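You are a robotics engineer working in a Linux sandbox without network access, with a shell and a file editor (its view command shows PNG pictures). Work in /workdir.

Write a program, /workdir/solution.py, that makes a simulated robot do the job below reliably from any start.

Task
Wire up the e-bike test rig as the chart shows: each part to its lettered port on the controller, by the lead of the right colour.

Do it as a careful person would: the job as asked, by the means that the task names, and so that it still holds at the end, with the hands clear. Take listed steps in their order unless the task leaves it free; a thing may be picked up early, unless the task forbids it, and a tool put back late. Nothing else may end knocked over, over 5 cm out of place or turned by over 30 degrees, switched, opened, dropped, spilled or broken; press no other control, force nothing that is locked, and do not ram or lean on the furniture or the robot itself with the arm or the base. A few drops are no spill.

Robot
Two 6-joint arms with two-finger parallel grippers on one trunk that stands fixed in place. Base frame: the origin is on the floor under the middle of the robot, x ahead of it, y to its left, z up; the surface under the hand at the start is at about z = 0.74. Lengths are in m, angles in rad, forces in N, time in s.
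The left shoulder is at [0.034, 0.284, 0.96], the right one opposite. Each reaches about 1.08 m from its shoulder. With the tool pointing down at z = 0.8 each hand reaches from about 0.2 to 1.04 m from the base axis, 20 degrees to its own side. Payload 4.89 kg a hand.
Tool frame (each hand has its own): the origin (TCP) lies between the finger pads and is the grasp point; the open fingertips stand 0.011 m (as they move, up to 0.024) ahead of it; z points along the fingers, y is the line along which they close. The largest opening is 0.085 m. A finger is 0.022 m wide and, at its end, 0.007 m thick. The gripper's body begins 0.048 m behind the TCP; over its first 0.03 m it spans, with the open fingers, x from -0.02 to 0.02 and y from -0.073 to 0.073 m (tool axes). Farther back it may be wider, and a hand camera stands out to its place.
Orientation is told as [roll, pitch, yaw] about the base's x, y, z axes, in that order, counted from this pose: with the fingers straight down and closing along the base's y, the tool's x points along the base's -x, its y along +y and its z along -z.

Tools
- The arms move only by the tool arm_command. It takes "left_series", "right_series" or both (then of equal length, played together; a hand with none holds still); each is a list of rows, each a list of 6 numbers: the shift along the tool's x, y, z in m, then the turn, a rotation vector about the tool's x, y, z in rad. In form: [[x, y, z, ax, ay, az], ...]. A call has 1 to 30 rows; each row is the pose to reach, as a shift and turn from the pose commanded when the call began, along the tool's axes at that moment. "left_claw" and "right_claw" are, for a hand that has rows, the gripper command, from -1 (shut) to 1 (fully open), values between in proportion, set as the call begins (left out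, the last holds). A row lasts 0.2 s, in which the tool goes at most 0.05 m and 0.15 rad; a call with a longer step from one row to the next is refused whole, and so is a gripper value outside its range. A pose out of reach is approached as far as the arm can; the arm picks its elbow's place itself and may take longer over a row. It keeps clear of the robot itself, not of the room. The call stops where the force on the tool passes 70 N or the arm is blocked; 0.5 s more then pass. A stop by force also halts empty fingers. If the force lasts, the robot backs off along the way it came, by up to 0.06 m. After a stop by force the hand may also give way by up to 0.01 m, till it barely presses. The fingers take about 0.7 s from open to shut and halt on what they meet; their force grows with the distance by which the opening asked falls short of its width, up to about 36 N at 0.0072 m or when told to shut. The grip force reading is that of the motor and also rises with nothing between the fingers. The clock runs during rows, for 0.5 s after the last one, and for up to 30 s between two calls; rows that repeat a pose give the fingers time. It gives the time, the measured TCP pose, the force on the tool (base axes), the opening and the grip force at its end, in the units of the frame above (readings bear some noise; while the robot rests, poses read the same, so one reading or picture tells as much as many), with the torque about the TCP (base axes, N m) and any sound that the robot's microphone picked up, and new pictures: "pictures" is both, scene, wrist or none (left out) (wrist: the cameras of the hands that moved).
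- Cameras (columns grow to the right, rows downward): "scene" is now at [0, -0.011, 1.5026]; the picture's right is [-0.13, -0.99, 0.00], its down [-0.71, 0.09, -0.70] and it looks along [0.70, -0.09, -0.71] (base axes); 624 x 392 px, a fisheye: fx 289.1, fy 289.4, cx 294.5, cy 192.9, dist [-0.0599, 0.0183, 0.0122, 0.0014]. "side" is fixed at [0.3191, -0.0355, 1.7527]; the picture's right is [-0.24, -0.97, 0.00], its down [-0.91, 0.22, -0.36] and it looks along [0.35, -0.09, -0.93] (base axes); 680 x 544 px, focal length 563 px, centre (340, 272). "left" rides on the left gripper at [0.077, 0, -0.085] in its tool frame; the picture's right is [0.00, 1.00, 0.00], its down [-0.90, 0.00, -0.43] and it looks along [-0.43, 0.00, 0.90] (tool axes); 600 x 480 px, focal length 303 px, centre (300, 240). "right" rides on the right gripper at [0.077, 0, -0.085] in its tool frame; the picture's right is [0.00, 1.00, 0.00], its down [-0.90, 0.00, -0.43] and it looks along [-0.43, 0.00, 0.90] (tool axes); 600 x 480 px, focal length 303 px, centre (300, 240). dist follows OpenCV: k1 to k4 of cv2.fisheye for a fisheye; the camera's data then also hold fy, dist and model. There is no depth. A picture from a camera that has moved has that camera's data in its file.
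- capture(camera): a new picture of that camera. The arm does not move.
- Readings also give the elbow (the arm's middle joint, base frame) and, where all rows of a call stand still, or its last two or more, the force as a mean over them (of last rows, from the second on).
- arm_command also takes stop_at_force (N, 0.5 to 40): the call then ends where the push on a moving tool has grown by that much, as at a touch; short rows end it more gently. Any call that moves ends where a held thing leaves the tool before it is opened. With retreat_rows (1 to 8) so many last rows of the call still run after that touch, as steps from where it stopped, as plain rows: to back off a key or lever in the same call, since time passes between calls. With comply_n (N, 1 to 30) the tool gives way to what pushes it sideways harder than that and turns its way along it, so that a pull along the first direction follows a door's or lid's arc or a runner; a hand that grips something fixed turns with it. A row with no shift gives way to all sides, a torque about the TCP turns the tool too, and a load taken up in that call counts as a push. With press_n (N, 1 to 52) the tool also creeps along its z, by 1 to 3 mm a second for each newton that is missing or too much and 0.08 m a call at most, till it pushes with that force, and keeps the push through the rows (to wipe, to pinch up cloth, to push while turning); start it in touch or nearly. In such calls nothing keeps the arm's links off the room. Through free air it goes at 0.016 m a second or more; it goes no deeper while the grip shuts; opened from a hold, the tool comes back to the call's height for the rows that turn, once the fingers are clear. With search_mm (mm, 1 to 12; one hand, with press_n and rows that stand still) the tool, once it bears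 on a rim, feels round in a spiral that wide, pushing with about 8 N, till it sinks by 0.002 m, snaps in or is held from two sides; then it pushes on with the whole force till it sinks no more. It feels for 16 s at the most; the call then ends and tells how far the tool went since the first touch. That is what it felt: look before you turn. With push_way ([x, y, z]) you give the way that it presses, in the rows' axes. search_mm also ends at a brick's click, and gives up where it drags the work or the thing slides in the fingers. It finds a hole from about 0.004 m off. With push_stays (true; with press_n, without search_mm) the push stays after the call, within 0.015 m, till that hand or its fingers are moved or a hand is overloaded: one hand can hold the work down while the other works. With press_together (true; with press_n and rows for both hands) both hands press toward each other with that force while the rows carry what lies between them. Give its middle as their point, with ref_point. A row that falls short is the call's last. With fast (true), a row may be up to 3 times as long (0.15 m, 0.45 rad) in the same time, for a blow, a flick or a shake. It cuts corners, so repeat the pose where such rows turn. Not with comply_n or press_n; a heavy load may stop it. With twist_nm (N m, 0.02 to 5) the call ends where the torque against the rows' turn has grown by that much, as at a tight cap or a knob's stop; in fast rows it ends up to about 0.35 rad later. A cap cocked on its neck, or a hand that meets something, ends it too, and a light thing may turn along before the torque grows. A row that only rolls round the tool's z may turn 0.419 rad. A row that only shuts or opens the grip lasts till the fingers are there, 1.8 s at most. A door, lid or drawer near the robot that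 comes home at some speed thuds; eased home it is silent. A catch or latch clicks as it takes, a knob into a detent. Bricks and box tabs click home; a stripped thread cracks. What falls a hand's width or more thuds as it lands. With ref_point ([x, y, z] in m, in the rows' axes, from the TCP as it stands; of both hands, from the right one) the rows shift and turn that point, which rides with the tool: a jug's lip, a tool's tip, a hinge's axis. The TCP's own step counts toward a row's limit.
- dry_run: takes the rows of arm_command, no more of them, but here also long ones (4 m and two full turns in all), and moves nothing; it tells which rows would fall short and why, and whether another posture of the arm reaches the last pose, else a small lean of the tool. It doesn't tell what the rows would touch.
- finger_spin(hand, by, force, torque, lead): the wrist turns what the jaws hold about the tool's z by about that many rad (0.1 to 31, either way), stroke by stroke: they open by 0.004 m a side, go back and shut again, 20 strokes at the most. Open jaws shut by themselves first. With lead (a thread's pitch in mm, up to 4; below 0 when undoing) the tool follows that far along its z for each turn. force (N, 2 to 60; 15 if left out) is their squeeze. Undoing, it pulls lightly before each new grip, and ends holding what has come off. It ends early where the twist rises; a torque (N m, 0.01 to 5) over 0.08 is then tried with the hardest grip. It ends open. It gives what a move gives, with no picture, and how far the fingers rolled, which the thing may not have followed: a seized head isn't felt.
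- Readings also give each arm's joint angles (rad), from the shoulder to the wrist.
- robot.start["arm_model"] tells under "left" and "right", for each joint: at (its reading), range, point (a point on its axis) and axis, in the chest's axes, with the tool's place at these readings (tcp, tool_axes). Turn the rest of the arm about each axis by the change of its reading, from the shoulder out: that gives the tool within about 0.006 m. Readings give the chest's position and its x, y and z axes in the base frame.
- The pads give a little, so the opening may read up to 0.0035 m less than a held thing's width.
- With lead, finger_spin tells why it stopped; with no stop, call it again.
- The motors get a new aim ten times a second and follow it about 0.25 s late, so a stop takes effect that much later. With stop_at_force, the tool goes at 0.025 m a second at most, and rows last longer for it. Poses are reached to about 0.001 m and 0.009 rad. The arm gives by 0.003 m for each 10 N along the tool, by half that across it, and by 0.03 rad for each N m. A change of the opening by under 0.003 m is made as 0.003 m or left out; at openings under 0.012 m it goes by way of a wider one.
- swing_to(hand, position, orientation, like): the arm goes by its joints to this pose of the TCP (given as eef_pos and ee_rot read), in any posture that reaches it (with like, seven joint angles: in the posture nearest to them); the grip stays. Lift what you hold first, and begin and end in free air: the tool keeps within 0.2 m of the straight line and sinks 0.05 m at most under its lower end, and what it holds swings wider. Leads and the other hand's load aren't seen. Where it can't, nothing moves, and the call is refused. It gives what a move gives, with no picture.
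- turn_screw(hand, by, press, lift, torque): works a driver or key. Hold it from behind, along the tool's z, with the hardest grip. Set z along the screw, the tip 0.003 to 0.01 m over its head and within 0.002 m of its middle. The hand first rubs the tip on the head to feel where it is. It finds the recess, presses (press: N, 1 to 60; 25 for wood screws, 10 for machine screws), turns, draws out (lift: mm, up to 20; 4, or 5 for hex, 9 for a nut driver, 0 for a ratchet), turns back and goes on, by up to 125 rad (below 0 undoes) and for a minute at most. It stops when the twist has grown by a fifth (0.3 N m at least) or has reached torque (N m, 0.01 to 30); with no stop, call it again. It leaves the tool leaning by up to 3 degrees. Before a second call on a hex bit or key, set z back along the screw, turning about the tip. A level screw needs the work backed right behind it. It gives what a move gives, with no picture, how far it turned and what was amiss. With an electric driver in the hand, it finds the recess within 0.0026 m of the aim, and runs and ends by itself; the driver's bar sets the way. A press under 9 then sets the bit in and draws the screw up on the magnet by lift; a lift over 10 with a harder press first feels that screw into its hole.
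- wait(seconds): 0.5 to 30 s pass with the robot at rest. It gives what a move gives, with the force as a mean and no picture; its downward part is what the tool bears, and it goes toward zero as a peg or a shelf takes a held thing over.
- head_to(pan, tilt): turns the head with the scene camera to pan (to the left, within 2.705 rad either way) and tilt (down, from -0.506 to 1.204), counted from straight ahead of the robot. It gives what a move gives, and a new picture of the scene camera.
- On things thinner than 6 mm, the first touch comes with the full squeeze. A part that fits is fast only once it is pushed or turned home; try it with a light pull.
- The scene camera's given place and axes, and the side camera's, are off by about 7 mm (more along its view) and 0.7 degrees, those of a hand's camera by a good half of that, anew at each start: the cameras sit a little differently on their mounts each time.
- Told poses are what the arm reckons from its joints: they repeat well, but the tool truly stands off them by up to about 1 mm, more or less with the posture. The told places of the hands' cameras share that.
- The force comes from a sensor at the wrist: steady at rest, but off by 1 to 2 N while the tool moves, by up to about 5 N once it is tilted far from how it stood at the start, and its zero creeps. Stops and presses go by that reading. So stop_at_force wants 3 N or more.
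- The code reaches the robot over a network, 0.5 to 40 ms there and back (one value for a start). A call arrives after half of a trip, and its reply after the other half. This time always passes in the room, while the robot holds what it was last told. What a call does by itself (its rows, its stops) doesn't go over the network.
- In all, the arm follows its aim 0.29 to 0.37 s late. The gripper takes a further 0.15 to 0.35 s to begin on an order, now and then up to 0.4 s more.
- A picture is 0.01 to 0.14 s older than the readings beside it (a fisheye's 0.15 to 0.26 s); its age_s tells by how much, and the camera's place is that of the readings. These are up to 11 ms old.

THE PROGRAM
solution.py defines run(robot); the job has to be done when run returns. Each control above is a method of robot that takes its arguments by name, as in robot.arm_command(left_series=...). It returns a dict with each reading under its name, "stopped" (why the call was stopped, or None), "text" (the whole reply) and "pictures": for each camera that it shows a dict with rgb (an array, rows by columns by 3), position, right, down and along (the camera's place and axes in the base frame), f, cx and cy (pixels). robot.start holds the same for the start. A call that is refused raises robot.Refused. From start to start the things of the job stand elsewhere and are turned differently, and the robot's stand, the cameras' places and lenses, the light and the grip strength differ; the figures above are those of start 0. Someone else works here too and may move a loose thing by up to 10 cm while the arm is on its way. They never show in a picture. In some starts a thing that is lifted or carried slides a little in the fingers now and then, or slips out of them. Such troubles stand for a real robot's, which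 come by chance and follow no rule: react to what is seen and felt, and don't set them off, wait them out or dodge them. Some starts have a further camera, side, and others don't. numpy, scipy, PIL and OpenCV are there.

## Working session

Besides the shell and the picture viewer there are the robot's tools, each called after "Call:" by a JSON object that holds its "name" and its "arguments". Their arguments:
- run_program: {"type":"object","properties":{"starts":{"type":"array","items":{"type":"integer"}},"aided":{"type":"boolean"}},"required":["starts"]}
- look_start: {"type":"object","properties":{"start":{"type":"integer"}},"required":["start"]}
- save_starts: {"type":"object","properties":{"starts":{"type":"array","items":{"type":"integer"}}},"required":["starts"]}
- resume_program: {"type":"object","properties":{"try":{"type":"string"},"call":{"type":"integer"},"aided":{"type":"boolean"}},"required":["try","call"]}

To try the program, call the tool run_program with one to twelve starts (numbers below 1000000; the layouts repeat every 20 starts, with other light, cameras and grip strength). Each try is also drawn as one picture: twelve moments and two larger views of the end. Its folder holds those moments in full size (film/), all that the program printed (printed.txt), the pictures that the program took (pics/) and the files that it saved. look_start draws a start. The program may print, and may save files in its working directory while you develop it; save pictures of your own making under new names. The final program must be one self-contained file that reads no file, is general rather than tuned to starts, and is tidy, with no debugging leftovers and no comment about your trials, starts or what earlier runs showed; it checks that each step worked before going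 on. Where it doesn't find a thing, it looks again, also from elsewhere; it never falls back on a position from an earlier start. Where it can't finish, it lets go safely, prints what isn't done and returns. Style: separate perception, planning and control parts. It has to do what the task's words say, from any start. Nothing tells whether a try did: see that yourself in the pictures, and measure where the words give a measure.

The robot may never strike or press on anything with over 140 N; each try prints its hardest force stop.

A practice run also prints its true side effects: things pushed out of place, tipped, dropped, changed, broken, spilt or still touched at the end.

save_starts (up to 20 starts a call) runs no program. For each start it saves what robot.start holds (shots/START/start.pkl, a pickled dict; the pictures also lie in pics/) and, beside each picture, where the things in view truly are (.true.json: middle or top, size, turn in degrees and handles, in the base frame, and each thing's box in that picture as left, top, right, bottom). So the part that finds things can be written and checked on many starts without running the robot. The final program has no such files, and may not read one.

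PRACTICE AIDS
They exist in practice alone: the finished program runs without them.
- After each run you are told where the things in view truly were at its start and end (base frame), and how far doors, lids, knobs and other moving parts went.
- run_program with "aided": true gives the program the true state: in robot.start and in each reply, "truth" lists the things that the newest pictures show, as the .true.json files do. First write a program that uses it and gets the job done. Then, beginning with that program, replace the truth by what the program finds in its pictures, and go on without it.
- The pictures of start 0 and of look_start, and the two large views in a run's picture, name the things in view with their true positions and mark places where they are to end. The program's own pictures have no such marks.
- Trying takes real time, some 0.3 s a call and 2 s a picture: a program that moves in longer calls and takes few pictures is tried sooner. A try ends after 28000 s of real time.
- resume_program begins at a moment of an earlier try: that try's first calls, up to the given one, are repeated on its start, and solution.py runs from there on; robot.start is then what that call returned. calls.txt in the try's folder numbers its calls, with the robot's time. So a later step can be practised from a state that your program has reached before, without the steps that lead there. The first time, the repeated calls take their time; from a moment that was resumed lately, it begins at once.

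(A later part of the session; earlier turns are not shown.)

```bash
cd /workdir; cat src/20_leads.py src/25_chart.py
```

```text
# =============================================================================================
# Perception: the leads
# =============================================================================================

# Each lead's tint against the mat: log(red / green) and log(blue / green).
TINTS = {"green": (-0.73, -0.50), "yellow": (0.35, -1.33), "red": (1.34, 0.01),
         "blue": (-0.36, 0.77), "purple": (0.72, 0.95), "white": (0.17, 0.10)}
TRACE_STEP = 0.004


@dataclass
class Plug:
    colour: str
    middle: np.ndarray
    yaw: float
    score: float = 0.0

    @property
    def axis(self):
        return heading(self.yaw)

    def is_seated(self, rig):
        return self.middle[2] - rig.table_z > SOCKET_HEIGHT / 2

    def point(self, ahead, left=0.0, up=0.0):
        ahead, left, up = (np.asarray(a, float)[..., None] for a in (ahead, left, up))
        return self.middle + ahead * self.axis + left * heading(self.yaw + np.pi / 2) + up * UP


def seated_plug(rig, socket, colour=None):
    return Plug(colour, rig.point(BODY_HALF, SOCKET_OFFSETS[socket], SOCKET_HEIGHT), rig.yaw)


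def seated_plugs(rig, chart, seated):
    return [seated_plug(rig, socket, colour) for colour, sockets in chart.items() for socket in sockets if socket in seated]


class Sight:
    """A view, with maps (0 to 1) of how much each pixel looks like each lead or like a plug's boot."""

    def __init__(self, view, rig, level=0.0):
        self.view = view
        self.clear = view.clear_of_gripper()
        floor = rig.local(view.on_level(view.pixel_grid(), rig.table_z + level))
        self.mat = (floor[..., 0] > 0.008) & (floor[..., 0] < 0.55) & (np.abs(floor[..., 1]) < 0.6)
        self.mat &= self.clear > 0
        self.maps = self._colour_maps()

    def _colour_maps(self):
        smooth = cv2.GaussianBlur(self.view.rgb.astype(np.float32), (0, 0), 0.7)
        logs = np.log(smooth + 8)
        tint = logs[..., [0, 2]] - logs[..., 1:2]
        lit = self.mat & (smooth[..., 1] > 45)
        tint -= np.median(tint[lit], axis=0) if lit.sum() > 500 else np.float32([-0.1, -0.19])
        grey = smooth.mean(-1)
        small = cv2.resize(grey, None, fx=0.25, fy=0.25, interpolation=cv2.INTER_AREA).astype(np.uint8)
        ground = cv2.resize(cv2.medianBlur(small, 21), grey.shape[::-1]).astype(np.float32)
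        lightness = np.log((grey + 4) / (ground + 4))
        strength = np.linalg.norm(tint, axis=-1)
        maps = {}
        for colour, own in TINTS.items():
            full = np.linalg.norm(own)
            along = tint @ np.float32(own) / full
            agreement = along / (strength + 1e-6)
            if colour == "white":
                maps[colour] = (ramp(tint.mean(-1), 0.035, 0.085) * ramp(lightness, 0.0, 0.2)
                                * ramp(strength, 0.45, 0.35) * self.mat)
            else:
                maps[colour] = ramp(along, max(0.22, 0.2 * full), 0.55 * full) * ramp(agreement, 0.90, 0.96)
        maps["lead"] = np.max(list(maps.values()), axis=0)
        maps["boot"] = ramp(lightness, -0.35, -0.75) * ramp(strength, 0.6, 0.4)
        maps["seen"] = self.clear
        return {name: (values * self.clear).astype(np.float32) for name, values in maps.items()}

    def shows(self, name, points):
        return self.view.sample(self.maps[name], points)


def _patch(aheads, lefts):
    return np.array(list(itertools.product(aheads, lefts))).T


BODY_PATCH = _patch(np.linspace(-0.011, 0.011, 9), np.linspace(-0.005, 0.005, 5))
FLANK_PATCH = _patch(np.linspace(-0.011, 0.011, 7), [-0.0095, 0.0095])
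BOOT_PATCH = _patch([-0.018, -0.020, -0.022], [-0.0015, 0.0, 0.0015])
CORD_PATCH = _patch([-0.028, -0.032, -0.036], [-0.001, 0.001])
PIN_PATCH = _patch([0.020, 0.023, 0.027], [-0.004, 0.0, 0.004])


def plug_likeness(sight, colour, middles, yaws):
    """About 1 for the poses (arrays that broadcast) at which the picture shows such a plug."""
    middles, yaws = np.asarray(middles)[..., None, :], np.asarray(yaws)[..., None, None]
    axis = np.cos(yaws) * [1, 0, 0] + np.sin(yaws) * [0, 1, 0]
    side = np.cross(UP, axis)

    def mean(name, patch):
        return sight.shows(name, middles + patch[0][:, None] * axis + patch[1][:, None] * side).mean(-1)

    return (0.65 * mean(colour, BODY_PATCH) + 0.2 * mean("boot", BOOT_PATCH) + 0.15 * mean(colour, CORD_PATCH)
            - 0.3 * mean(colour, FLANK_PATCH) - 0.2 * mean(colour, PIN_PATCH))


def outline_mismatch(sight, plug):
    """How badly the silhouette of the plug's body fits its colour's map; 0 for a perfect fit."""
    view = sight.view
    ray = plug.middle - view.eye
    ray /= np.linalg.norm(ray)
    side = np.cross(plug.axis, ray)
    side /= np.linalg.norm(side)
    top = np.cross(plug.axis, side)
    top *= np.sign(top @ -ray)
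    behind = np.sign(plug.axis @ ray)
    aheads = np.linspace(-0.011, 0.011, 12)[:, None] * plug.axis
    arcs = np.radians([-70, -55, -40, -25, 0, 25, 40, 55, 70])[:, None]
    rims = PLUG_RADIUS * (np.cos(arcs) * top + np.sin(arcs) * side)
    near = rims[[0, 1, 2, 6, 7, 8]]
    near = near - 2 * (near @ top)[:, None] * top
    edges = [(aheads + PLUG_RADIUS * side, side), (aheads - PLUG_RADIUS * side, -side),
             (rims + behind * BODY_HALF * plug.axis, behind * plug.axis),
             (near - behind * BODY_HALF * plug.axis, -behind * plug.axis)]
    steps = np.array([0.0004, 0.0010, 0.0018])[:, None, None]
    contrast = [(sight.shows(plug.colour, plug.middle + edge - steps * outward)
                 - sight.shows(plug.colour, plug.middle + edge + steps * outward)).mean()
                for edge, outward in edges]
    return 1 - float(np.mean(contrast))


def refine_plug(sight, plug):
    def moved(x):
        return Plug(plug.colour, plug.middle + [x[0], x[1], 0], wrap(plug.yaw + 60 * x[2]), plug.score)

    fit = minimize(lambda x: outline_mismatch(sight, moved(x)), np.zeros(3), method="Nelder-Mead",
                   options={"initial_simplex": np.vstack([np.zeros(3), 0.0012 * np.eye(3)]),
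                            "xatol": 5e-5, "fatol": 1e-3})
    return moved(fit.x) if np.abs(fit.x).max() < 0.006 else plug


class Scene:
    """The sights' maps seen from straight above, each cell from the sight that has it best."""

    STEP, LEVEL = 0.0012, 0.004
    OUTS, LEFTS = np.arange(-0.01, 0.55, STEP), np.arange(-0.6, 0.65, STEP)

    def __init__(self, sights, rig):
        self.sights, self.rig = sights, rig
        outs, lefts = np.meshgrid(self.OUTS, self.LEFTS, indexing="ij")
        self.places = rig.point(outs, lefts, np.full_like(outs, self.LEVEL))
        pixels = [sight.view.project(self.places).astype(np.float32) for sight in sights]

        def from_above(name):
            return [cv2.remap(sight.maps[name], at, None, cv2.INTER_LINEAR) for sight, at in zip(sights, pixels)]

        slants = [np.linalg.norm((self.places - sight.view.eye)[..., :2], axis=-1)
                  + 10 * (1 - ndimage.minimum_filter(seen, 9)) + 10 * (1 - seen)
                  for sight, seen in zip(sights, from_above("seen"))]
        self.source = np.argmin(slants, axis=0)
        self.maps = {name: np.choose(self.source, from_above(name)) for name in sights[0].maps}

    def sample(self, image, points, order=1):
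        local = self.rig.local(points)
        cells = (local[..., :2].reshape(-1, 2) - [self.OUTS[0], self.LEFTS[0]]) / self.STEP
        return ndimage.map_coordinates(image, cells.T, order=order).reshape(local.shape[:-1])

    def shows(self, name, points):
        return self.sample(self.maps[name], points)

    def shows_over(self, name, points, height):
        """Like shows, for things that hang at a height above the points."""
        eye = self.sights[self.sample(self.source, points.mean(0), order=0)].view.eye
        drop = eye[2] - self.rig.table_z
        return self.shows(name, eye + (points - eye) * (drop - self.LEVEL) / (drop - height))


def find_plugs(scene, colour, seated, least=0.5):
    """The plugs of a colour that lie on the table, the clearest first; seated ones are left out."""
    filled = cv2.GaussianBlur(scene.maps[colour], (0, 0), 0.004 / scene.STEP)
    peaks = np.argwhere((filled > 0.5) & (filled == ndimage.maximum_filter(filled, 9)))
    nudges = np.array([(0.002 * a, 0.002 * b, PLUG_RADIUS - scene.LEVEL) for a in range(-4, 5) for b in range(-4, 5)])
    yaws = np.radians(np.arange(-180, 180, 10))
    found = []
    for peak in sorted(map(tuple, peaks), key=lambda peak: -filled[peak])[:10]:
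        sight, middles = scene.sights[scene.source[peak]], scene.places[peak] + nudges
        scores = plug_likeness(sight, colour, middles[:, None], yaws[None])
        i, j = np.unravel_index(scores.argmax(), scores.shape)
        shadows = [sight.view.on_level(sight.view.project(seated_plug(scene.rig, socket).point([-0.025, -0.012, 0])),
                                       middles[i, 2]) for socket in seated]
        if (scores[i, j] > least and scene.rig.local(middles[i])[0] > 0.012
                and all(np.linalg.norm(shadow - middles[i], axis=1).min() > 0.009 for shadow in shadows)):
            found.append((Plug(colour, middles[i], yaws[j], float(scores[i, j])), sight))
    kept = []
    for plug, sight in sorted(found, key=lambda pair: -pair[0].score):
        if all(np.linalg.norm(plug.point(ahead) - other.point(ahead)) > apart
               for other in kept for ahead, apart in ((0.0, 0.011), (-0.019, 0.008))):
            kept.append(refine_plug(sight, plug))
    return kept


@dataclass
class Lead:
    """A lead that isn't wired yet.

    Its cord runs from the first of its loose plugs to the other end, as points and as the way
    (yaw, not wrapped) in which it goes on at each.  For each colour that it lies under, the first
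    point at which it does so is noted.
    """
    colour: str
    plugs: list
    cord: np.ndarray
    ways: np.ndarray
    under: dict = field(default_factory=dict)

    @property
    def body(self):
        """Points along all of the lead."""
        return np.concatenate([self.cord, *(plug.point(np.linspace(BOOT_END, PIN_END, 12)) for plug in self.plugs)])


def trace_cord(scene, plug, end):
    """Follows a plug's cord, under others too, for its whole length and to its other plug if that is known."""
    own = cv2.GaussianBlur(scene.maps[plug.colour], (0, 0), 0.8)
    hidden = np.maximum.reduce([scene.maps["lead"], scene.maps["boot"], 1 - scene.maps["seen"]])
    fitness = np.maximum(own, 0.4 * hidden)
    bends = np.array([-0.36, -0.22, -0.11, -0.04, 0.0, 0.04, 0.11, 0.22, 0.36])
    places, ways, scores = plug.point([BOOT_END], 0, CORD_RADIUS - PLUG_RADIUS), np.array([plug.yaw + np.pi]), np.zeros(1)
    history, best = [(places, ways, None)], (-np.inf, 0, 0)
    for step in range(1, round(1.06 * CORD_LENGTH / TRACE_STEP)):
        parents = np.repeat(np.arange(len(ways)), len(bends))
        bend = np.tile(bends, len(ways))
        ways = ways[parents] + bend
        places = places[parents] + TRACE_STEP * np.stack([np.cos(ways), np.sin(ways), 0 * ways], -1)
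        scores = scores[parents] + scene.sample(fitness, places) - 0.6 - 1.5 * bend ** 2
        order = np.argsort(-scores)
        states = np.round(np.column_stack([places[order, :2] / 0.002, ways[order] / 0.15])) @ [1e6, 1e3, 1]
        keep = order[np.sort(np.unique(states, return_index=True)[1])[:400]]
        places, ways, scores = places[keep], ways[keep], scores[keep]
        history.append((places, ways, parents[keep]))
        totals = scores - 100 * abs(step * TRACE_STEP - CORD_LENGTH)
        if end is not None:
            totals = totals - 400 * np.linalg.norm((places - end.point(BOOT_END))[:, :2], axis=1)
            totals = totals - 3 * np.abs(wrap(ways - end.yaw))
        if step * TRACE_STEP > 0.8 * CORD_LENGTH:
            best = max(best, (totals.max(), step, totals.argmax()))
    _, last, index = best
    path = []
    for places, ways, parents in history[last::-1]:
        path.append((places[index], ways[index]))
        index = None if parents is None else parents[index]
    return tuple(np.array(column[::-1]) for column in zip(*path))


def without_specks(image):
    """A map without the patches that are too small to be part of a lead, such as a plug's shiny pin."""
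    labels, _ = ndimage.label(image > 0.2)
    return image * (np.bincount(labels.ravel()) > 90)[labels] * (labels > 0)


def mark_covered(scene, leads):
    """Notes for each lead the colours of the others that show on top of it."""
    for colour in TINTS:
        top = without_specks(scene.maps[colour])
        boots = [plug.point(-0.0185) for plug in leads[colour].plugs] if colour in leads else []
        for lead in leads.values():
            parts = [plug.point(np.arange(BOOT_END, 0.011, 0.001)) for plug in lead.plugs]
            cord = np.linspace(lead.cord[:-1], lead.cord[1:], 4, endpoint=False, axis=1).reshape(-1, 3)
            points = np.concatenate([parts[0], cord, *parts[1:]])
            foreign = scene.sample(top, points)
            if boots:
                foreign += scene.shows("boot", points) * (gap_between(points, np.array(boots)) < 0.004)
            covered = np.cumsum(ramp(foreign - scene.shows(lead.colour, points), 0.1, 0.5)) > 1.5
            if colour != lead.colour and covered.any():
                lead.under[colour] = int(np.clip((covered.argmax() - len(parts[0])) // 4, 0, len(lead.cord)))


def find_leads(scene, chart, seated):
    """The leads that are not wired yet and of which a loose plug shows, by colour."""
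    leads = {}
    for colour, sockets in chart.items():
        fixed = [socket for socket in sockets if socket in seated]
        plugs = find_plugs(scene, colour, fixed)[:2 - len(fixed)] if len(fixed) < 2 else []
        if plugs:
            ends = plugs[1:] + [seated_plug(scene.rig, socket) for socket in fixed] + [None]
            leads[colour] = Lead(colour, plugs, *trace_cord(scene, plugs[0], ends[0]))
    mark_covered(scene, leads)
    return leads


def count_missing(leads, chart, seated):
    """How many of the plugs that aren't seated were not found."""
    return 2 * len(chart) - len(seated) - sum(len(lead.plugs) for lead in leads.values())


def find_cord(scene, colour, spot, yaw):
    """The middle of a piece of cord that lies across or near a spot, along yaw; None if there is none."""
    shifts = np.arange(-0.008, 0.0081, 0.0005)
    middles = spot + shifts[:, None] * heading(yaw + np.pi / 2)
    pieces = middles[:, None] + np.linspace(-0.009, 0.009, 10)[:, None] * heading(yaw)
    fits = ndimage.gaussian_filter1d(scene.shows(colour, pieces).mean(1), 2) - 10 * np.abs(shifts)
    return middles[fits.argmax()] if fits.max() > 0.35 else None


def plug_in_socket(sights, rig, socket, colour):
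    """How far a plug of that colour stands out from being home in a socket; None if none is in it."""
    prouds = np.arange(-0.003, 0.0101, 0.0005)
    home = seated_plug(rig, socket, colour)
    sight = min(sights, key=lambda sight: np.linalg.norm(sight.view.eye - home.middle)
                + 1 - sight.shows("seen", home.point([BODY_HALF, BOOT_END])).min())

    def mean(name, aheads, lefts, up):
        ahead, left = _patch(aheads, lefts)
        return sight.shows(name, home.point(ahead - prouds[:, None], left, up)).mean(-1)

    body = mean(colour, np.linspace(-0.011, 0.011, 9), [-0.003, 0.0, 0.003], 0.0055)
    boot = mean("boot", np.linspace(-0.0225, -0.0145, 9), [-0.001, 0.0, 0.001], 0.003)
    best = (body + boot).argmax()
    return float(prouds[best]) if body[best] > 0.4 and boot[best] > 0.3 else None


# =============================================================================================
# Perception: the chart and the rig's labels
# =============================================================================================

# The chart leans back behind the rig.  On it, places are told to the left and up the slope.
CHART_FOOT = -0.114
CHART_LEAN = 0.436
CHART_ROWS = 0.271 - 0.0388 * np.arange(6)
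NAME_COLUMN, SWATCH_COLUMN, LETTER_COLUMN = (0.200, 0.042), (0.029, 0.005), (-0.132, -0.176)
LABEL_BAND = (0.0585, 0.0435)
WORD_SIZE, LETTER_SIZE = (96, 12), (16, 20)


def grid(across, down, step):
    """The places of a small picture's pixels, given its edges from left to right and top to bottom."""
    return np.meshgrid(np.arange(*across, -step), np.arange(*down, -step))


def chart_point(rig, left, slope):
    return rig.point(CHART_FOOT - slope * np.sin(CHART_LEAN), left, slope * np.cos(CHART_LEAN))


def colour_patch(view, points):
    return np.stack([view.sample(view.rgb[..., i].astype(np.float32), points) for i in range(3)], -1)


def ink_of(patch):
    grey = patch.mean(-1)
    paper = ndimage.grey_closing(cv2.GaussianBlur(grey, (0, 0), 1.0), 19, mode="nearest")
    return np.clip(1 - grey / (cv2.GaussianBlur(paper, (0, 0), 5.0) + 1), 0, 1)


def tint_of(colours):
    logs = np.log(colours + 8)
    return logs[..., [0, 2]] - logs[..., 1:2]


def normalised(ink, size):
    """The print in a patch, cut out, stretched to a size and scaled to be compared by a dot product."""
    ink = ramp(ink, 0.2 * ink.max(), 0.8 * ink.max() + 1e-6)
    spans = []
    for profile, share in ((ink.sum(1), 0.2), (ink.max(0), 0.45)):
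        marked = np.flatnonzero(profile >= share * profile.max())
        spans.append(slice(marked[0], marked[-1] + 1))
    shape = cv2.GaussianBlur(cv2.resize(ink[tuple(spans)], size, interpolation=cv2.INTER_AREA), (0, 0), 1.0)
    shape -= shape.mean()
    return shape / (np.linalg.norm(shape) + 1e-9)


def print_likeness(first, second):
    """About 1 for the same word in two typefaces; parts of a word may lie a little to the side."""
    width = first.shape[1]
    padded = np.pad(second, ((0, 0), (3, 3)), mode="edge")
    products = np.array([(first * padded[:, shift:shift + width]).sum(0) for shift in range(7)])
    if width < 48:
        return products[2:5].sum(1).max()
    return products.reshape(7, -1, 24).sum(-1).max(0).sum()


def best_pairing(scores):
    """Each row's column in the best one-to-one pairing, and its lead over the next best pairing."""
    orders = np.array(list(itertools.permutations(range(len(scores)))))
    totals = np.asarray(scores)[np.arange(len(scores)), orders].sum(1)
    second, first = np.argsort(totals)[-2:]
    return orders[first], totals[first] - totals[second]


def chart_shift(view, rig):
    """How far (left, up) the chart's rows of swatches and letters lie from their usual place."""
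    step = 0.002
    lefts, slopes = grid((0.30, -0.30), (0.40, -0.02), step)
    patch = colour_patch(view, chart_point(rig, lefts, slopes))
    tint = tint_of(patch)
    paper = np.median(tint[(np.abs(lefts) < 0.15) & (np.abs(slopes - 0.2) < 0.1)], axis=0)
    vivid = ramp(np.linalg.norm(tint - paper, axis=-1), 0.4, 0.6).astype(np.float32)
    in_row = (np.abs(slopes[..., None] - CHART_ROWS) < 0.013).any(-1)
    in_table = np.abs(slopes - CHART_ROWS.mean()) < 0.115

    def response(image, column, half_width):
        away = np.abs(lefts - np.mean(column))
        mark = in_row & (away < half_width)
        around = in_table & (away < half_width + 0.014) & ~mark
        comb = (mark / mark.sum() - around / around.sum()).astype(np.float32)
        return cv2.matchTemplate(image.astype(np.float32), comb[30:-30, 30:-30], cv2.TM_CCORR)

    fit = response(vivid, SWATCH_COLUMN, 0.019) + 2 * response(ink_of(patch), LETTER_COLUMN, 0.012)
    row, column = np.unravel_index(fit.argmax(), fit.shape)
    return (30 - column) * step, (30 - row) * step


def socket_labels(views, rig):
    """For each socket, the print over it in each of the views that show all of that."""
    labels = [[] for _ in SOCKET_OFFSETS]
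    for view in views:
        clear = view.clear_of_gripper().astype(np.float32)
        for socket, pixel in zip(*match_sockets(view, find_dark_spots(view), rig, 0.018)):
            half, size = (0.012, LETTER_SIZE) if socket in PORT_SOCKETS else (0.0325, WORD_SIZE)
            lefts, heights = grid((half, -half), LABEL_BAND, 0.0003)
            points = rig.point(0 * lefts, lefts, heights) - rig.middle + view.on_plane(pixel, rig.middle, rig.inward)
            if view.sample(clear, points).min() > 0.99:
                labels[socket].append(normalised(ink_of(colour_patch(view, points)), size))
    return labels


def read_chart(chart_view, label_views, rig):
    """For each lead's colour its two sockets, or None where chart or labels can't be read for sure."""
    left, up = chart_shift(chart_view, rig)
    labels = socket_labels(label_views, rig)

    def cell(column, row, half_height=0.0165):
        lefts, slopes = grid(column, (row + half_height, row - half_height), 0.0007)
        return colour_patch(chart_view, chart_point(rig, lefts + left, slopes + up))

    def paired(column, sockets, size):
        prints = [normalised(ink_of(cell(column, row)), size) for row in CHART_ROWS]
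        return best_pairing([[max((print_likeness(shape, label) for label in labels[socket]), default=0.0)
                              for socket in sockets] for shape in prints])

    swatches = [tint_of(np.median(cell(SWATCH_COLUMN, row, 0.008), axis=(0, 1)))
                - tint_of(np.median(cell(LETTER_COLUMN, row), axis=(0, 1))) for row in CHART_ROWS]
    colours, colour_lead = best_pairing([[-np.linalg.norm(tint - own) for own in TINTS.values()]
                                         for tint in swatches])
    parts, part_lead = paired(NAME_COLUMN, PART_SOCKETS, WORD_SIZE)
    ports, port_lead = paired(LETTER_COLUMN, PORT_SOCKETS, LETTER_SIZE)
    if min(colour_lead, part_lead, port_lead) < 0.15:
        return None
    return {list(TINTS)[colour]: tuple(sorted((PART_SOCKETS[part], PORT_SOCKETS[port])))
            for colour, part, port in zip(colours, parts, ports)}
```

```bash
cd /workdir; cat src/40_plan.py
```

```text
# =============================================================================================
# Planning: where a hand can be
# =============================================================================================

SIGNS = {"left": 1, "right": -1}
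FINGER_LENGTH = 0.0245
FINGER_THICKNESS = 0.007
PAD_HALF_WIDTH = 0.011
WRIST_RANGE = 2.92
WALL_LEFT = -0.607
TILTS = (0.0, 0.12, 0.21, 0.3)


def arm_posture(side, pose):
    """The way that the arm points at a pose, how far it is stretched (1 is straight), and its wrist's outer joint."""
    sign, fingers = SIGNS[side], pose.axes[:, 2]
    base = np.array([0.06, 0.42 * sign, 0.96])
    wrist = pose.place - 0.242 * fingers - base
    distance = max(np.hypot(wrist[0], wrist[1]), 0.134)
    azimuth = bearing(wrist) + sign * np.arcsin(0.133 / distance)
    lean = np.arctan2(fingers @ heading(azimuth), -fingers[2])
    ahead, up = np.sqrt(distance ** 2 - 0.133 ** 2) - 0.1 * np.cos(lean), wrist[2] - 0.1 * np.sin(lean)
    return azimuth, np.hypot(ahead, up) / 0.817, base + ahead * heading(azimuth) + up * UP


def gripper_outline(gap):
    """Points on the outside of the gripper and its camera, in the tool's frame."""
    sections = [(0.011, gap / 2 + 0.007, 0.024), (0.0135, gap / 2 + 0.014, -0.013),
                (0.0195, gap / 2 + 0.032, -0.024), (0.02, 0.067, -0.062), (0.045, 0.045, -0.09)]
    points = [(x * i, y * j, z) for x, y, z in sections for i in (1, -1) for j in (1, 0.5, 0, -0.5, -1)]
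    return np.array(points + [(0.10, 0.03 * j, -0.075) for j in (1, -1)])


def pose_is_free(side, rig, pose, gap=0.02):
    """Whether the arm reaches a pose with ease, clear of the rig and of the wall beside it."""
    azimuth, stretch, joint = arm_posture(side, pose)
    if not 0.25 < stretch < 0.965 or abs(pose.yaw - azimuth) > WRIST_RANGE or rig.local(joint)[1] < WALL_LEFT + 0.075:
        return False
    out, left, height = rig.local(pose.place + gripper_outline(gap) @ pose.axes.T).T
    at_paddle = (np.abs(left - PADDLE_LEFT) < 0.022) & (np.abs(height - PADDLE_HEIGHT) < 0.022)
    limit = np.select([height < 0.012, at_paddle, height < RIG_FACE_HEIGHT + 0.004, height < 0.13],
                      [0.010, 0.0075, 0.002, -0.012], -0.1)
    return bool(np.all((out > limit) | (np.abs(left) > RIG_HALF_LENGTH + 0.01)))


def hand_for(rig, poses, gap, sides=tuple(SIGNS)):
    """The handier of the hands for which all of some poses are free, or None."""
    left = np.mean([rig.local(pose.place)[1] for pose in poses])
    return next((side for side in sorted(sides, key=lambda side: -left * SIGNS[side])
                 if all(pose_is_free(side, rig, pose, gap) for pose in poses)), None)


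def viewing_pose(mount, target, distance, yaw, dip):
    """The tool's pose at which its camera looks down by dip at a target that shows under the fingers."""
    eye = Pose(target - distance * (np.cos(dip) * heading(yaw) - np.sin(dip) * UP), yaw, dip - 1.30)
    return eye.shifted(-eye.axes @ mount.place)


def survey_pose(side, rig, out=0.12, left=0.19):
    return Pose(rig.point(out, left * SIGNS[side], 0.30), rig.yaw, 0.15)


def parking_pose(side, rig):
    return Pose(rig.point(0.28, 0.55 if side == "left" else -0.37, 0.32), rig.yaw)


# =============================================================================================
# Planning: how to grip
# =============================================================================================

LOW_TIPS, HIGH_TIPS = 0.0018, 0.0047
HINDERED = 4.0


@dataclass
class Grip:
    """A grip from above: the spot under the pads' middle, the opening, and the fingertips' height."""
    spot: np.ndarray
    yaw: float
    gap: float
    tips: float
    cost: float = 0.0

    def pose(self, rig, tilt=0.0):
        tip = Pose(np.array([*self.spot[:2], rig.table_z + self.tips + PAD_HALF_WIDTH * np.sin(tilt)]), self.yaw, -tilt)
        return tip.shifted(-FINGER_LENGTH * tip.axes[:, 2])


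@dataclass
class Hold:
    """A held plug: its middle in the tool's frame, and the tool's pitch at which it lies level."""
    middle: np.ndarray
    pitch: float

    @staticmethod
    def of(plug, pose):
        return Hold(pose.axes.T @ (plug.middle - pose.place) * [1, 0, 1], pose.pitch)

    def pose(self, middle, yaw):
        """The tool's pose at which the plug lies level at a place, pointing along yaw."""
        return Pose(middle - tool_axes(yaw, self.pitch) @ self.middle, yaw, self.pitch)


def finger_room(rig, spot, yaw, gap, plugs):
    """The least distance between the fingers that come down round a spot and some plugs.

    A seated plug counts with the straight length of cord that it holds out behind it.
    """
    room = 1.0
    for plug in plugs:
        seated = plug.is_seated(rig)
        aheads = np.arange(PIN_END - 0.005, BOOT_END + 0.004 - 0.05 * seated, -0.003)
        radii = np.where(np.abs(aheads) < BODY_HALF - 0.001, PLUG_RADIUS, 0.0035)
        spine = plug.point(aheads) - spot
        along = np.abs(spine @ heading(yaw)) - PAD_HALF_WIDTH
        across = np.abs(spine @ heading(yaw + np.pi / 2)) - gap / 2 - FINGER_THICKNESS - 0.008 * seated
        room = min(room, (np.hypot(np.maximum(along, 0), np.maximum(across, 0)) - radii).min())
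    return room


def hindrance(scene, colour, spot, yaw, gap, width, span, plugs):
    """How much cord (0 to 1) lies beside a grip on a thing of some width and span, and the grip's cost.

    Fingers can stay above a cord that lies on the table, but not above one that hangs from a socket.
    """
    def area(name, aheads, lefts, heights=(Scene.LEVEL,)):
        ahead, left = _patch(np.arange(*aheads, 0.002), lefts)
        points = spot + ahead[:, None] * heading(yaw) + left[:, None] * heading(yaw + np.pi / 2)
        return max(scene.shows_over(name, points, height).sum() for height in heights) * 3e-6

    hanging = {plug.colour for plug in plugs if plug.is_seated(scene.rig)}
    heights = {other: (Scene.LEVEL, 0.017, 0.03) if other in hanging - {colour} else (Scene.LEVEL,) for other in TINTS}
    lefts = np.outer([1, -1], np.arange(width / 2 + 0.0025, gap / 2 + FINGER_THICKNESS + 0.002, 0.0015))
    flanking = {other: area(other, (-0.013, 0.0131), lefts[:, 2 * (other == colour):].ravel(), heights[other])
                for other in TINTS}
    beside = ramp(sum(flanking.values()), 5e-6, 6e-5)
    caught = sum(flanking[other] for other in hanging)
    over = sum(area(other, span, np.arange(-0.003, 0.0031, 0.0015), heights[other]) for other in TINTS if other != colour)
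    room = finger_room(scene.rig, spot, yaw, gap, plugs)
    return beside, (1.5 * beside + 4 * ramp(caught, 2e-5, 6e-5) + 6 * ramp(over, 1e-5, 3e-5)
                    + ramp(room, 0.003, 0.0) + 6 * ramp(room, -0.001, -0.003))


def plug_grip(scene, plug, others):
    """The grip on a plug that is the least hindered by other plugs and by cords."""
    grips = []
    for (ahead, ahead_cost), (gap, gap_cost) in itertools.product(
            ((-0.005, 0.0), (-0.002, 0.4), (-0.011, 0.4)), ((0.026, 0.0), (0.019, 0.3))):
        spot, span = plug.point(ahead), (BOOT_END - ahead, PIN_END - ahead)
        beside, cost = hindrance(scene, plug.colour, spot, plug.yaw, gap, 2 * PLUG_RADIUS, span, others)
        grips.append(Grip(spot, plug.yaw, gap, HIGH_TIPS if beside > 0.1 else LOW_TIPS, cost + ahead_cost + gap_cost))
    return min(grips, key=lambda grip: grip.cost)


def seating_hand(rig, plug, grip, socket, sides=tuple(SIGNS)):
    """The hand, and its least tilt, that can both take a plug by a grip and push it into a socket; or None."""
    for tilt in TILTS:
        pose = grip.pose(rig, tilt)
        pushing = Hold.of(plug, pose).pose(seated_plug(rig, socket).middle, rig.yaw)
        if side := hand_for(rig, [pose, pushing], grip.gap, sides):
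            return side, tilt
    return None


def socket_grip(rig, socket, sides=tuple(SIGNS)):
    """The grip on a plug that is in a socket, with the hand and the tilt for it."""
    plug = seated_plug(rig, socket)
    grip = Grip(plug.point(-0.007), rig.yaw, 0.021, SOCKET_HEIGHT - 0.005)
    return grip, *(seating_hand(rig, plug, grip, socket, sides) or (sides[0], TILTS[-1]))


def cord_grip(scene, lead, index, plugs):
    """The grip on a lead's cord at one of its points, with the fingertips down on the table."""
    piece = lead.cord[index - 2:index + 3]
    spot, yaw = piece.mean(0), wrap(2 * bearing(piece[-1] - piece[0])) / 2
    beside, cost = hindrance(scene, lead.colour, spot, yaw, 0.018, 0.008, (-0.013, 0.0131), plugs)
    unseen = 1 - scene.shows(lead.colour, piece).min()
    return Grip(spot, yaw, 0.018, 0.0, cost + 3 * beside + 2 * ramp(unseen, 0.5, 0.8))


def free_spot(scene, near, usable):
    """A plug's place on the table, near a given one, that has no lead round it and passes a test."""
    rig = scene.rig
    outs, lefts = np.meshgrid(np.arange(0.07, 0.36, 0.015), np.arange(-0.39, 0.42, 0.015))
    spots = rig.point(outs.ravel(), lefts.ravel(), np.full(outs.size, PLUG_RADIUS))
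    taken = scene.maps["lead"] + 1 - scene.maps["seen"]
    clutter = scene.sample(cv2.GaussianBlur(taken, (0, 0), 0.018 / scene.STEP), spots)
    order = np.argsort(np.linalg.norm(spots - near, axis=1) + 5 * clutter)
    return next((spot for spot in spots[order] if usable(spot)), spots[order[0]])


# =============================================================================================
# Planning: what to do next
# =============================================================================================

MAX_MOVES = 4


@dataclass
class Seating:
    """To take a plug with one hand and push it into a socket."""
    plug: Plug
    grip: Grip
    side: str
    tilt: float
    socket: int
    cost: float


@dataclass
class Moving:
    """To take a lead by its cord with one hand, and to carry that grip along a path."""
    colour: str
    grip: Grip
    path: list
    side: str
    may_snag: bool


def finished_bow(rig, sockets):
    """Points that fill the bow which a wired lead makes in front of its two sockets."""
    first, second = SOCKET_OFFSETS[list(sockets)]
    angles = np.linspace(0, np.pi, 50)
    lefts = first + (second - first) * (1 - np.cos(angles)) / 2
    outs = min((depth * np.abs(np.sin(angles)) ** 0.8 for depth in np.arange(0.03, 0.2, 0.005)),
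               key=lambda outs: abs(np.hypot(np.diff(outs), np.diff(lefts)).sum() - CORD_LENGTH))
    outs = np.linspace(0, outs + BODY_HALF - BOOT_END, 25)
    return rig.point(outs, lefts + 0 * outs, 0 * outs).reshape(-1, 3)


def carrying_path(grip, goal, height):
    return [replace(grip, tips=height), replace(goal, tips=height), replace(goal, tips=0.003)]


def peeling_path(grip, plugs, leg):
    """Lifts a lead toward its plugs, which so drag nothing along, till its longer leg hangs free."""
    return [replace(grip, spot=grip.spot + share * (plugs - grip.spot), tips=height)
            for share, height in ((0.04, 0.2 * leg), (0.35, 0.66 * leg), (0.8, leg), (0.85, leg + 0.055))]


def laying_path(goal, way, leg):
    """Sets a hanging lead down, plugs first, so that it lies from the goal along a way."""
    return [replace(goal, spot=goal.spot + ahead * way, tips=height)
            for ahead, height in ((leg + 0.02, leg + 0.055), (leg - 0.02, leg + 0.01), (0.58 * leg, 0.8 * leg),
                                  (0.17 * leg, 0.42 * leg), (0.005, 0.1 * leg), (0.0, 0.003))]


class Planner:
    """Chooses the next step so that no lead is ever pulled through under another."""

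    def __init__(self, scene, leads, chart, seated, failed_spots, moves):
        self.scene, self.rig, self.leads, self.chart, self.seated = scene, scene.rig, leads, chart, seated
        self.failed_spots, self.moves = failed_spots, moves
        self.bows = {colour: finished_bow(self.rig, sockets) for colour, sockets in chart.items()}
        self.plugs = [plug for lead in leads.values() for plug in lead.plugs]
        self.plugs += seated_plugs(self.rig, chart, seated)

    def empty_sockets(self, colour):
        return [socket for socket in self.chart[colour] if socket not in self.seated]

    def is_begun(self, colour):
        return len(self.empty_sockets(colour)) == 1

    def is_trapped(self, lead):
        """Whether it lies under a lead that can't be lifted off it."""
        last = len(lead.cord) // 2 if self.is_begun(lead.colour) else len(lead.cord)
        return any(index <= last and (top not in self.leads or self.is_begun(top)) for top, index in lead.under.items())

    def failure_cost(self, spot, radius=0.015):
        return 5 * sum(np.linalg.norm(spot - failed) < radius for failed in self.failed_spots)

    def pairings(self, lead):
        """Which plug goes to which socket, and which way round it must turn, to leave no loop in the cord."""
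        empty, first, rig_yaw = self.empty_sockets(lead.colour), lead.plugs[0], self.rig.yaw
        turning = lead.ways[-1] - lead.ways[0] - wrap(lead.ways[-1] - rig_yaw)
        if len(empty) == 2:
            first_is_left = turning + wrap(first.yaw - rig_yaw) > 0
            return list(zip(lead.plugs, empty if first_is_left else empty[::-1]))
        bow_turning = np.pi if empty[0] == self.chart[lead.colour][0] else -np.pi
        yaw = rig_yaw - (turning - bow_turning)
        return [(replace(first, yaw=yaw if abs(yaw) < 1.4 * np.pi else first.yaw), empty[0])]

    def seating(self, plug, socket, absent=None):
        """How to seat a plug, were the absent one not there; None if it is hindered or out of reach."""
        others = [other for other in self.plugs
                  if not any(np.array_equal(other.middle, known.middle) for known in (plug, absent or plug))]
        grip = plug_grip(self.scene, plug, others)
        hand = seating_hand(self.rig, plug, grip, socket)
        cost = grip.cost + self.failure_cost(grip.spot) + 3 * ramp(plug.score, 0.7, 0.5)
        return Seating(plug, grip, *hand, socket, cost) if hand and cost < HINDERED else None

    def may_be_buried(self, plug, mate_socket):
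        """Whether its stiff cord may push a plug under a hanging cord when its mate is seated."""
        out, left, _ = self.rig.local(plug.middle)
        wired = [bow for colour, bow in self.bows.items() if not self.empty_sockets(colour)]
        return ((out < 0.13 and abs(left - SOCKET_OFFSETS[mate_socket]) < 0.035)
                or (out < 0.22 and any(gap_between(plug.middle, bow) < 0.07 for bow in wired)))

    def first_seating(self, lead):
        """The best plug of a lead to seat now; None unless all of its plugs can be seated from where they lie."""
        pairs = self.pairings(lead)
        if self.is_begun(lead.colour):
            return self.seating(*pairs[0])
        jobs = []
        for (plug, socket), (mate, mate_socket) in itertools.permutations(pairs, 2):
            job = self.seating(plug, socket)
            risky = self.may_be_buried(mate, socket) and not self.moves[lead.colour]
            if job and not risky and self.seating(mate, mate_socket, absent=plug):
                job.cost += 12 * max(np.linalg.norm(mate.middle - self.rig.socket(socket)) - 0.15, 0)
                jobs.append(job)
        return min(jobs, key=lambda job: job.cost, default=None)

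    def moving(self, lead, options):
        """The cheapest of some (cost, grip, path) that a hand can do, or None."""
        for _, grip, path in sorted(options, key=lambda option: option[0]):
            for flip in (0.0, -np.pi * np.sign(grip.yaw)):
                grips = [replace(each, yaw=each.yaw + flip) for each in (grip, *path)]
                if side := hand_for(self.rig, [each.pose(self.rig) for each in grips], grip.gap):
                    return Moving(lead.colour, grips[0], grips[1:], side, self.is_begun(lead.colour) or bool(lead.under))
        return None

    def cord_grips(self, lead, wanted, count):
        """The best grips, with their points' numbers, on a lead's cord near the wanted point."""
        grips = [(cord_grip(self.scene, lead, index, self.plugs), index) for index in range(4, len(lead.cord) - 4, 2)]
        for grip, index in grips:
            grip.cost += self.failure_cost(grip.spot) + 20 * TRACE_STEP * abs(index - wanted)
            grip.cost += 9 * (hand_for(self.rig, [grip.pose(self.rig)], grip.gap) is None)
        return sorted(grips, key=lambda pair: pair[0].cost)[:count]

    def laying_out(self, lead):
        """To lay a loose lead out straight, facing the rig, where no other lead lies or will lie."""
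        rig, options, trapped = self.rig, [], self.is_trapped(lead)
        others = np.concatenate([other.body for other in self.leads.values() if other is not lead] + [[rig.middle]])
        bows = np.concatenate([bow for colour, bow in self.bows.items() if colour != lead.colour])
        plugs = (lead.plugs[0].middle + lead.cord[-1]) / 2
        for grip, index in self.cord_grips(lead, len(lead.cord) // 2, 2):
            leg = TRACE_STEP * max(index, len(lead.cord) - index)
            side_on = rig.yaw + np.pi / 2 * np.sign(wrap(grip.yaw - bearing(plugs - grip.spot)))
            aheads, lefts = _patch(np.arange(0, leg + 0.035, 0.01), np.linspace(-0.04, 0.04, 5))
            wanted_left = rig.local(grip.spot)[1] if trapped else SOCKET_OFFSETS[list(self.chart[lead.colour])].mean()
            for out, left in itertools.product(np.arange(0.37, 0.495, 0.02), np.arange(-0.38, 0.47, 0.02)):
                lane = rig.point(out - aheads, left + lefts, 0 * lefts)
                goal = replace(grip, spot=rig.point(out, left, CORD_RADIUS), yaw=grip.yaw + wrap(side_on - grip.yaw))
                cost = (grip.cost + 4 * ramp(gap_between(lane, bows).min(), 0.04, 0.005)
                        + 4 * ramp(gap_between(lane, others).min(), 0.03, 0.0) + 8 * abs(out - 0.47) + 3 * abs(left - wanted_left)
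                        + 0.2 * self.failure_cost(goal.spot + leg * rig.inward, 0.06))
                options.append((cost, grip, carrying_path(grip, goal, 0.02) if trapped else
                                peeling_path(grip, plugs, leg) + laying_path(goal, rig.inward, leg)))
        return self.moving(lead, options)

    def shifting(self, lead):
        """To move a lead's first plug, by the cord behind it, to where it can be gripped."""
        rig, options = self.rig, []
        plug = self.pairings(lead)[0][0]
        covered = min((index for index in lead.under.values() if index < len(lead.cord) // 2), default=0)
        wanted_way = 0.05 + 0.025 * self.moves[lead.colour] + covered * TRACE_STEP
        taken = np.maximum.reduce([self.scene.maps[colour] for colour in TINTS if colour != lead.colour])
        clutter = cv2.GaussianBlur(taken, (0, 0), 0.018 / self.scene.STEP)
        mates = np.array([lead.cord[-1], *(mate.middle for mate in lead.plugs[1:])])
        for (grip, index), way, angle, share in itertools.product(
                self.cord_grips(lead, covered + 7, 3), (0.05, 0.08, 0.12, 0.17), np.radians(range(0, 360, 30)), (0.0, 0.5)):
            swing, goal = share * (rig.yaw - plug.yaw), grip.spot + way * heading(angle)
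            middle = goal + turn(swing * UP) @ (plug.middle - grip.spot)
            out, left, _ = rig.local(middle)
            slack = (len(lead.cord) - index) * TRACE_STEP - np.linalg.norm(goal - lead.cord[-1])
            cost = (grip.cost + 30 * self.scene.sample(clutter, np.array([middle, goal + 1.4 * (middle - goal)])).max()
                    + 8 * abs(way - wanted_way) + (1 + 2 * bool(lead.under)) * (1 - np.cos(angle - lead.ways[index]))
                    + 0.5 * abs(plug.yaw + swing - rig.yaw) + 0.3 * abs(swing) + 3 * ramp(out, 0.13, 0.06)
                    + 3 * ramp(gap_between(middle, mates), 0.05, 0.025) + 5 * ramp(abs(left), 0.36, 0.41)
                    + 12 * ramp(slack, 0.06, 0.0) + 9 * (rig.local(goal)[0] > 0.48))
            goal = replace(grip, spot=goal, yaw=grip.yaw + swing)
            options.append((cost, grip, carrying_path(grip, goal, 0.012 if lead.under else 0.04)))
        return self.moving(lead, options)

    def blockers(self):
        """For each lead, the loose ones that lie on it or where it will lie when it is wired."""
        loose = {colour for colour in self.leads if not self.is_begun(colour)}
        return {colour: (lead.under.keys() & loose) | {other for other in loose - {colour} - self.lying_under(colour)
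                                                if gap_between(self.leads[other].body, self.bows[colour]).min() < 0.018}
                for colour, lead in self.leads.items()}

    def lying_under(self, colour):
        """The loose leads that a begun lead already lies on: it is too late to move them first."""
        return {other for other, lead in self.leads.items() if colour in lead.under and self.is_begun(colour)}

    def to_move(self, colours, gone):
        """Those leads, and all loose ones on top of them, but for the ones that are gone."""
        colours = set(colours) - gone
        for _ in self.leads:
            colours |= {top for colour in colours for top in self.leads[colour].under
                        if top in self.leads and not self.is_begun(top)} - gone
        return colours

    def next_job(self):
        """The first step of the order of wiring that needs the fewest leads moved out of the way."""
        blockers = self.blockers()
        seatings = {colour: self.first_seating(lead) for colour, lead in self.leads.items()}
        stuck = {colour for colour, lead in self.leads.items()
                 if seatings[colour] is None or (self.is_trapped(lead) and self.moves[colour] < MAX_MOVES)}

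        def effort(order):
            gone, total = set(), 0.0
            for rank, colour in enumerate(order):
                moved = self.to_move(blockers[colour], gone) | ({colour} & stuck - gone)
                total += len(moved) * (1 + 0.3 * (rank == 0)) + 2 * rank * self.is_begun(colour)
                gone |= moved | {colour}
            return total + (0.05 * seatings[order[0]].cost if seatings[order[0]] else 0.0)

        for colour in dict.fromkeys(order[0] for order in sorted(filter(None, itertools.permutations(self.leads)), key=effort)):
            for other in sorted(self.to_move(blockers[colour], set()), key=lambda other: len(self.leads[other].under)):
                if self.moves[other] < MAX_MOVES and (job := self.laying_out(self.leads[other])):
                    return job
            ways = [self.laying_out, self.shifting][::-1 if self.moves[colour] % 2 else 1]
            for way in ([self.shifting] if self.is_begun(colour) else ways) if colour in stuck else []:
                if job := way(self.leads[colour]):
                    return job
            if seatings[colour]:
                return seatings[colour]
        return None
```

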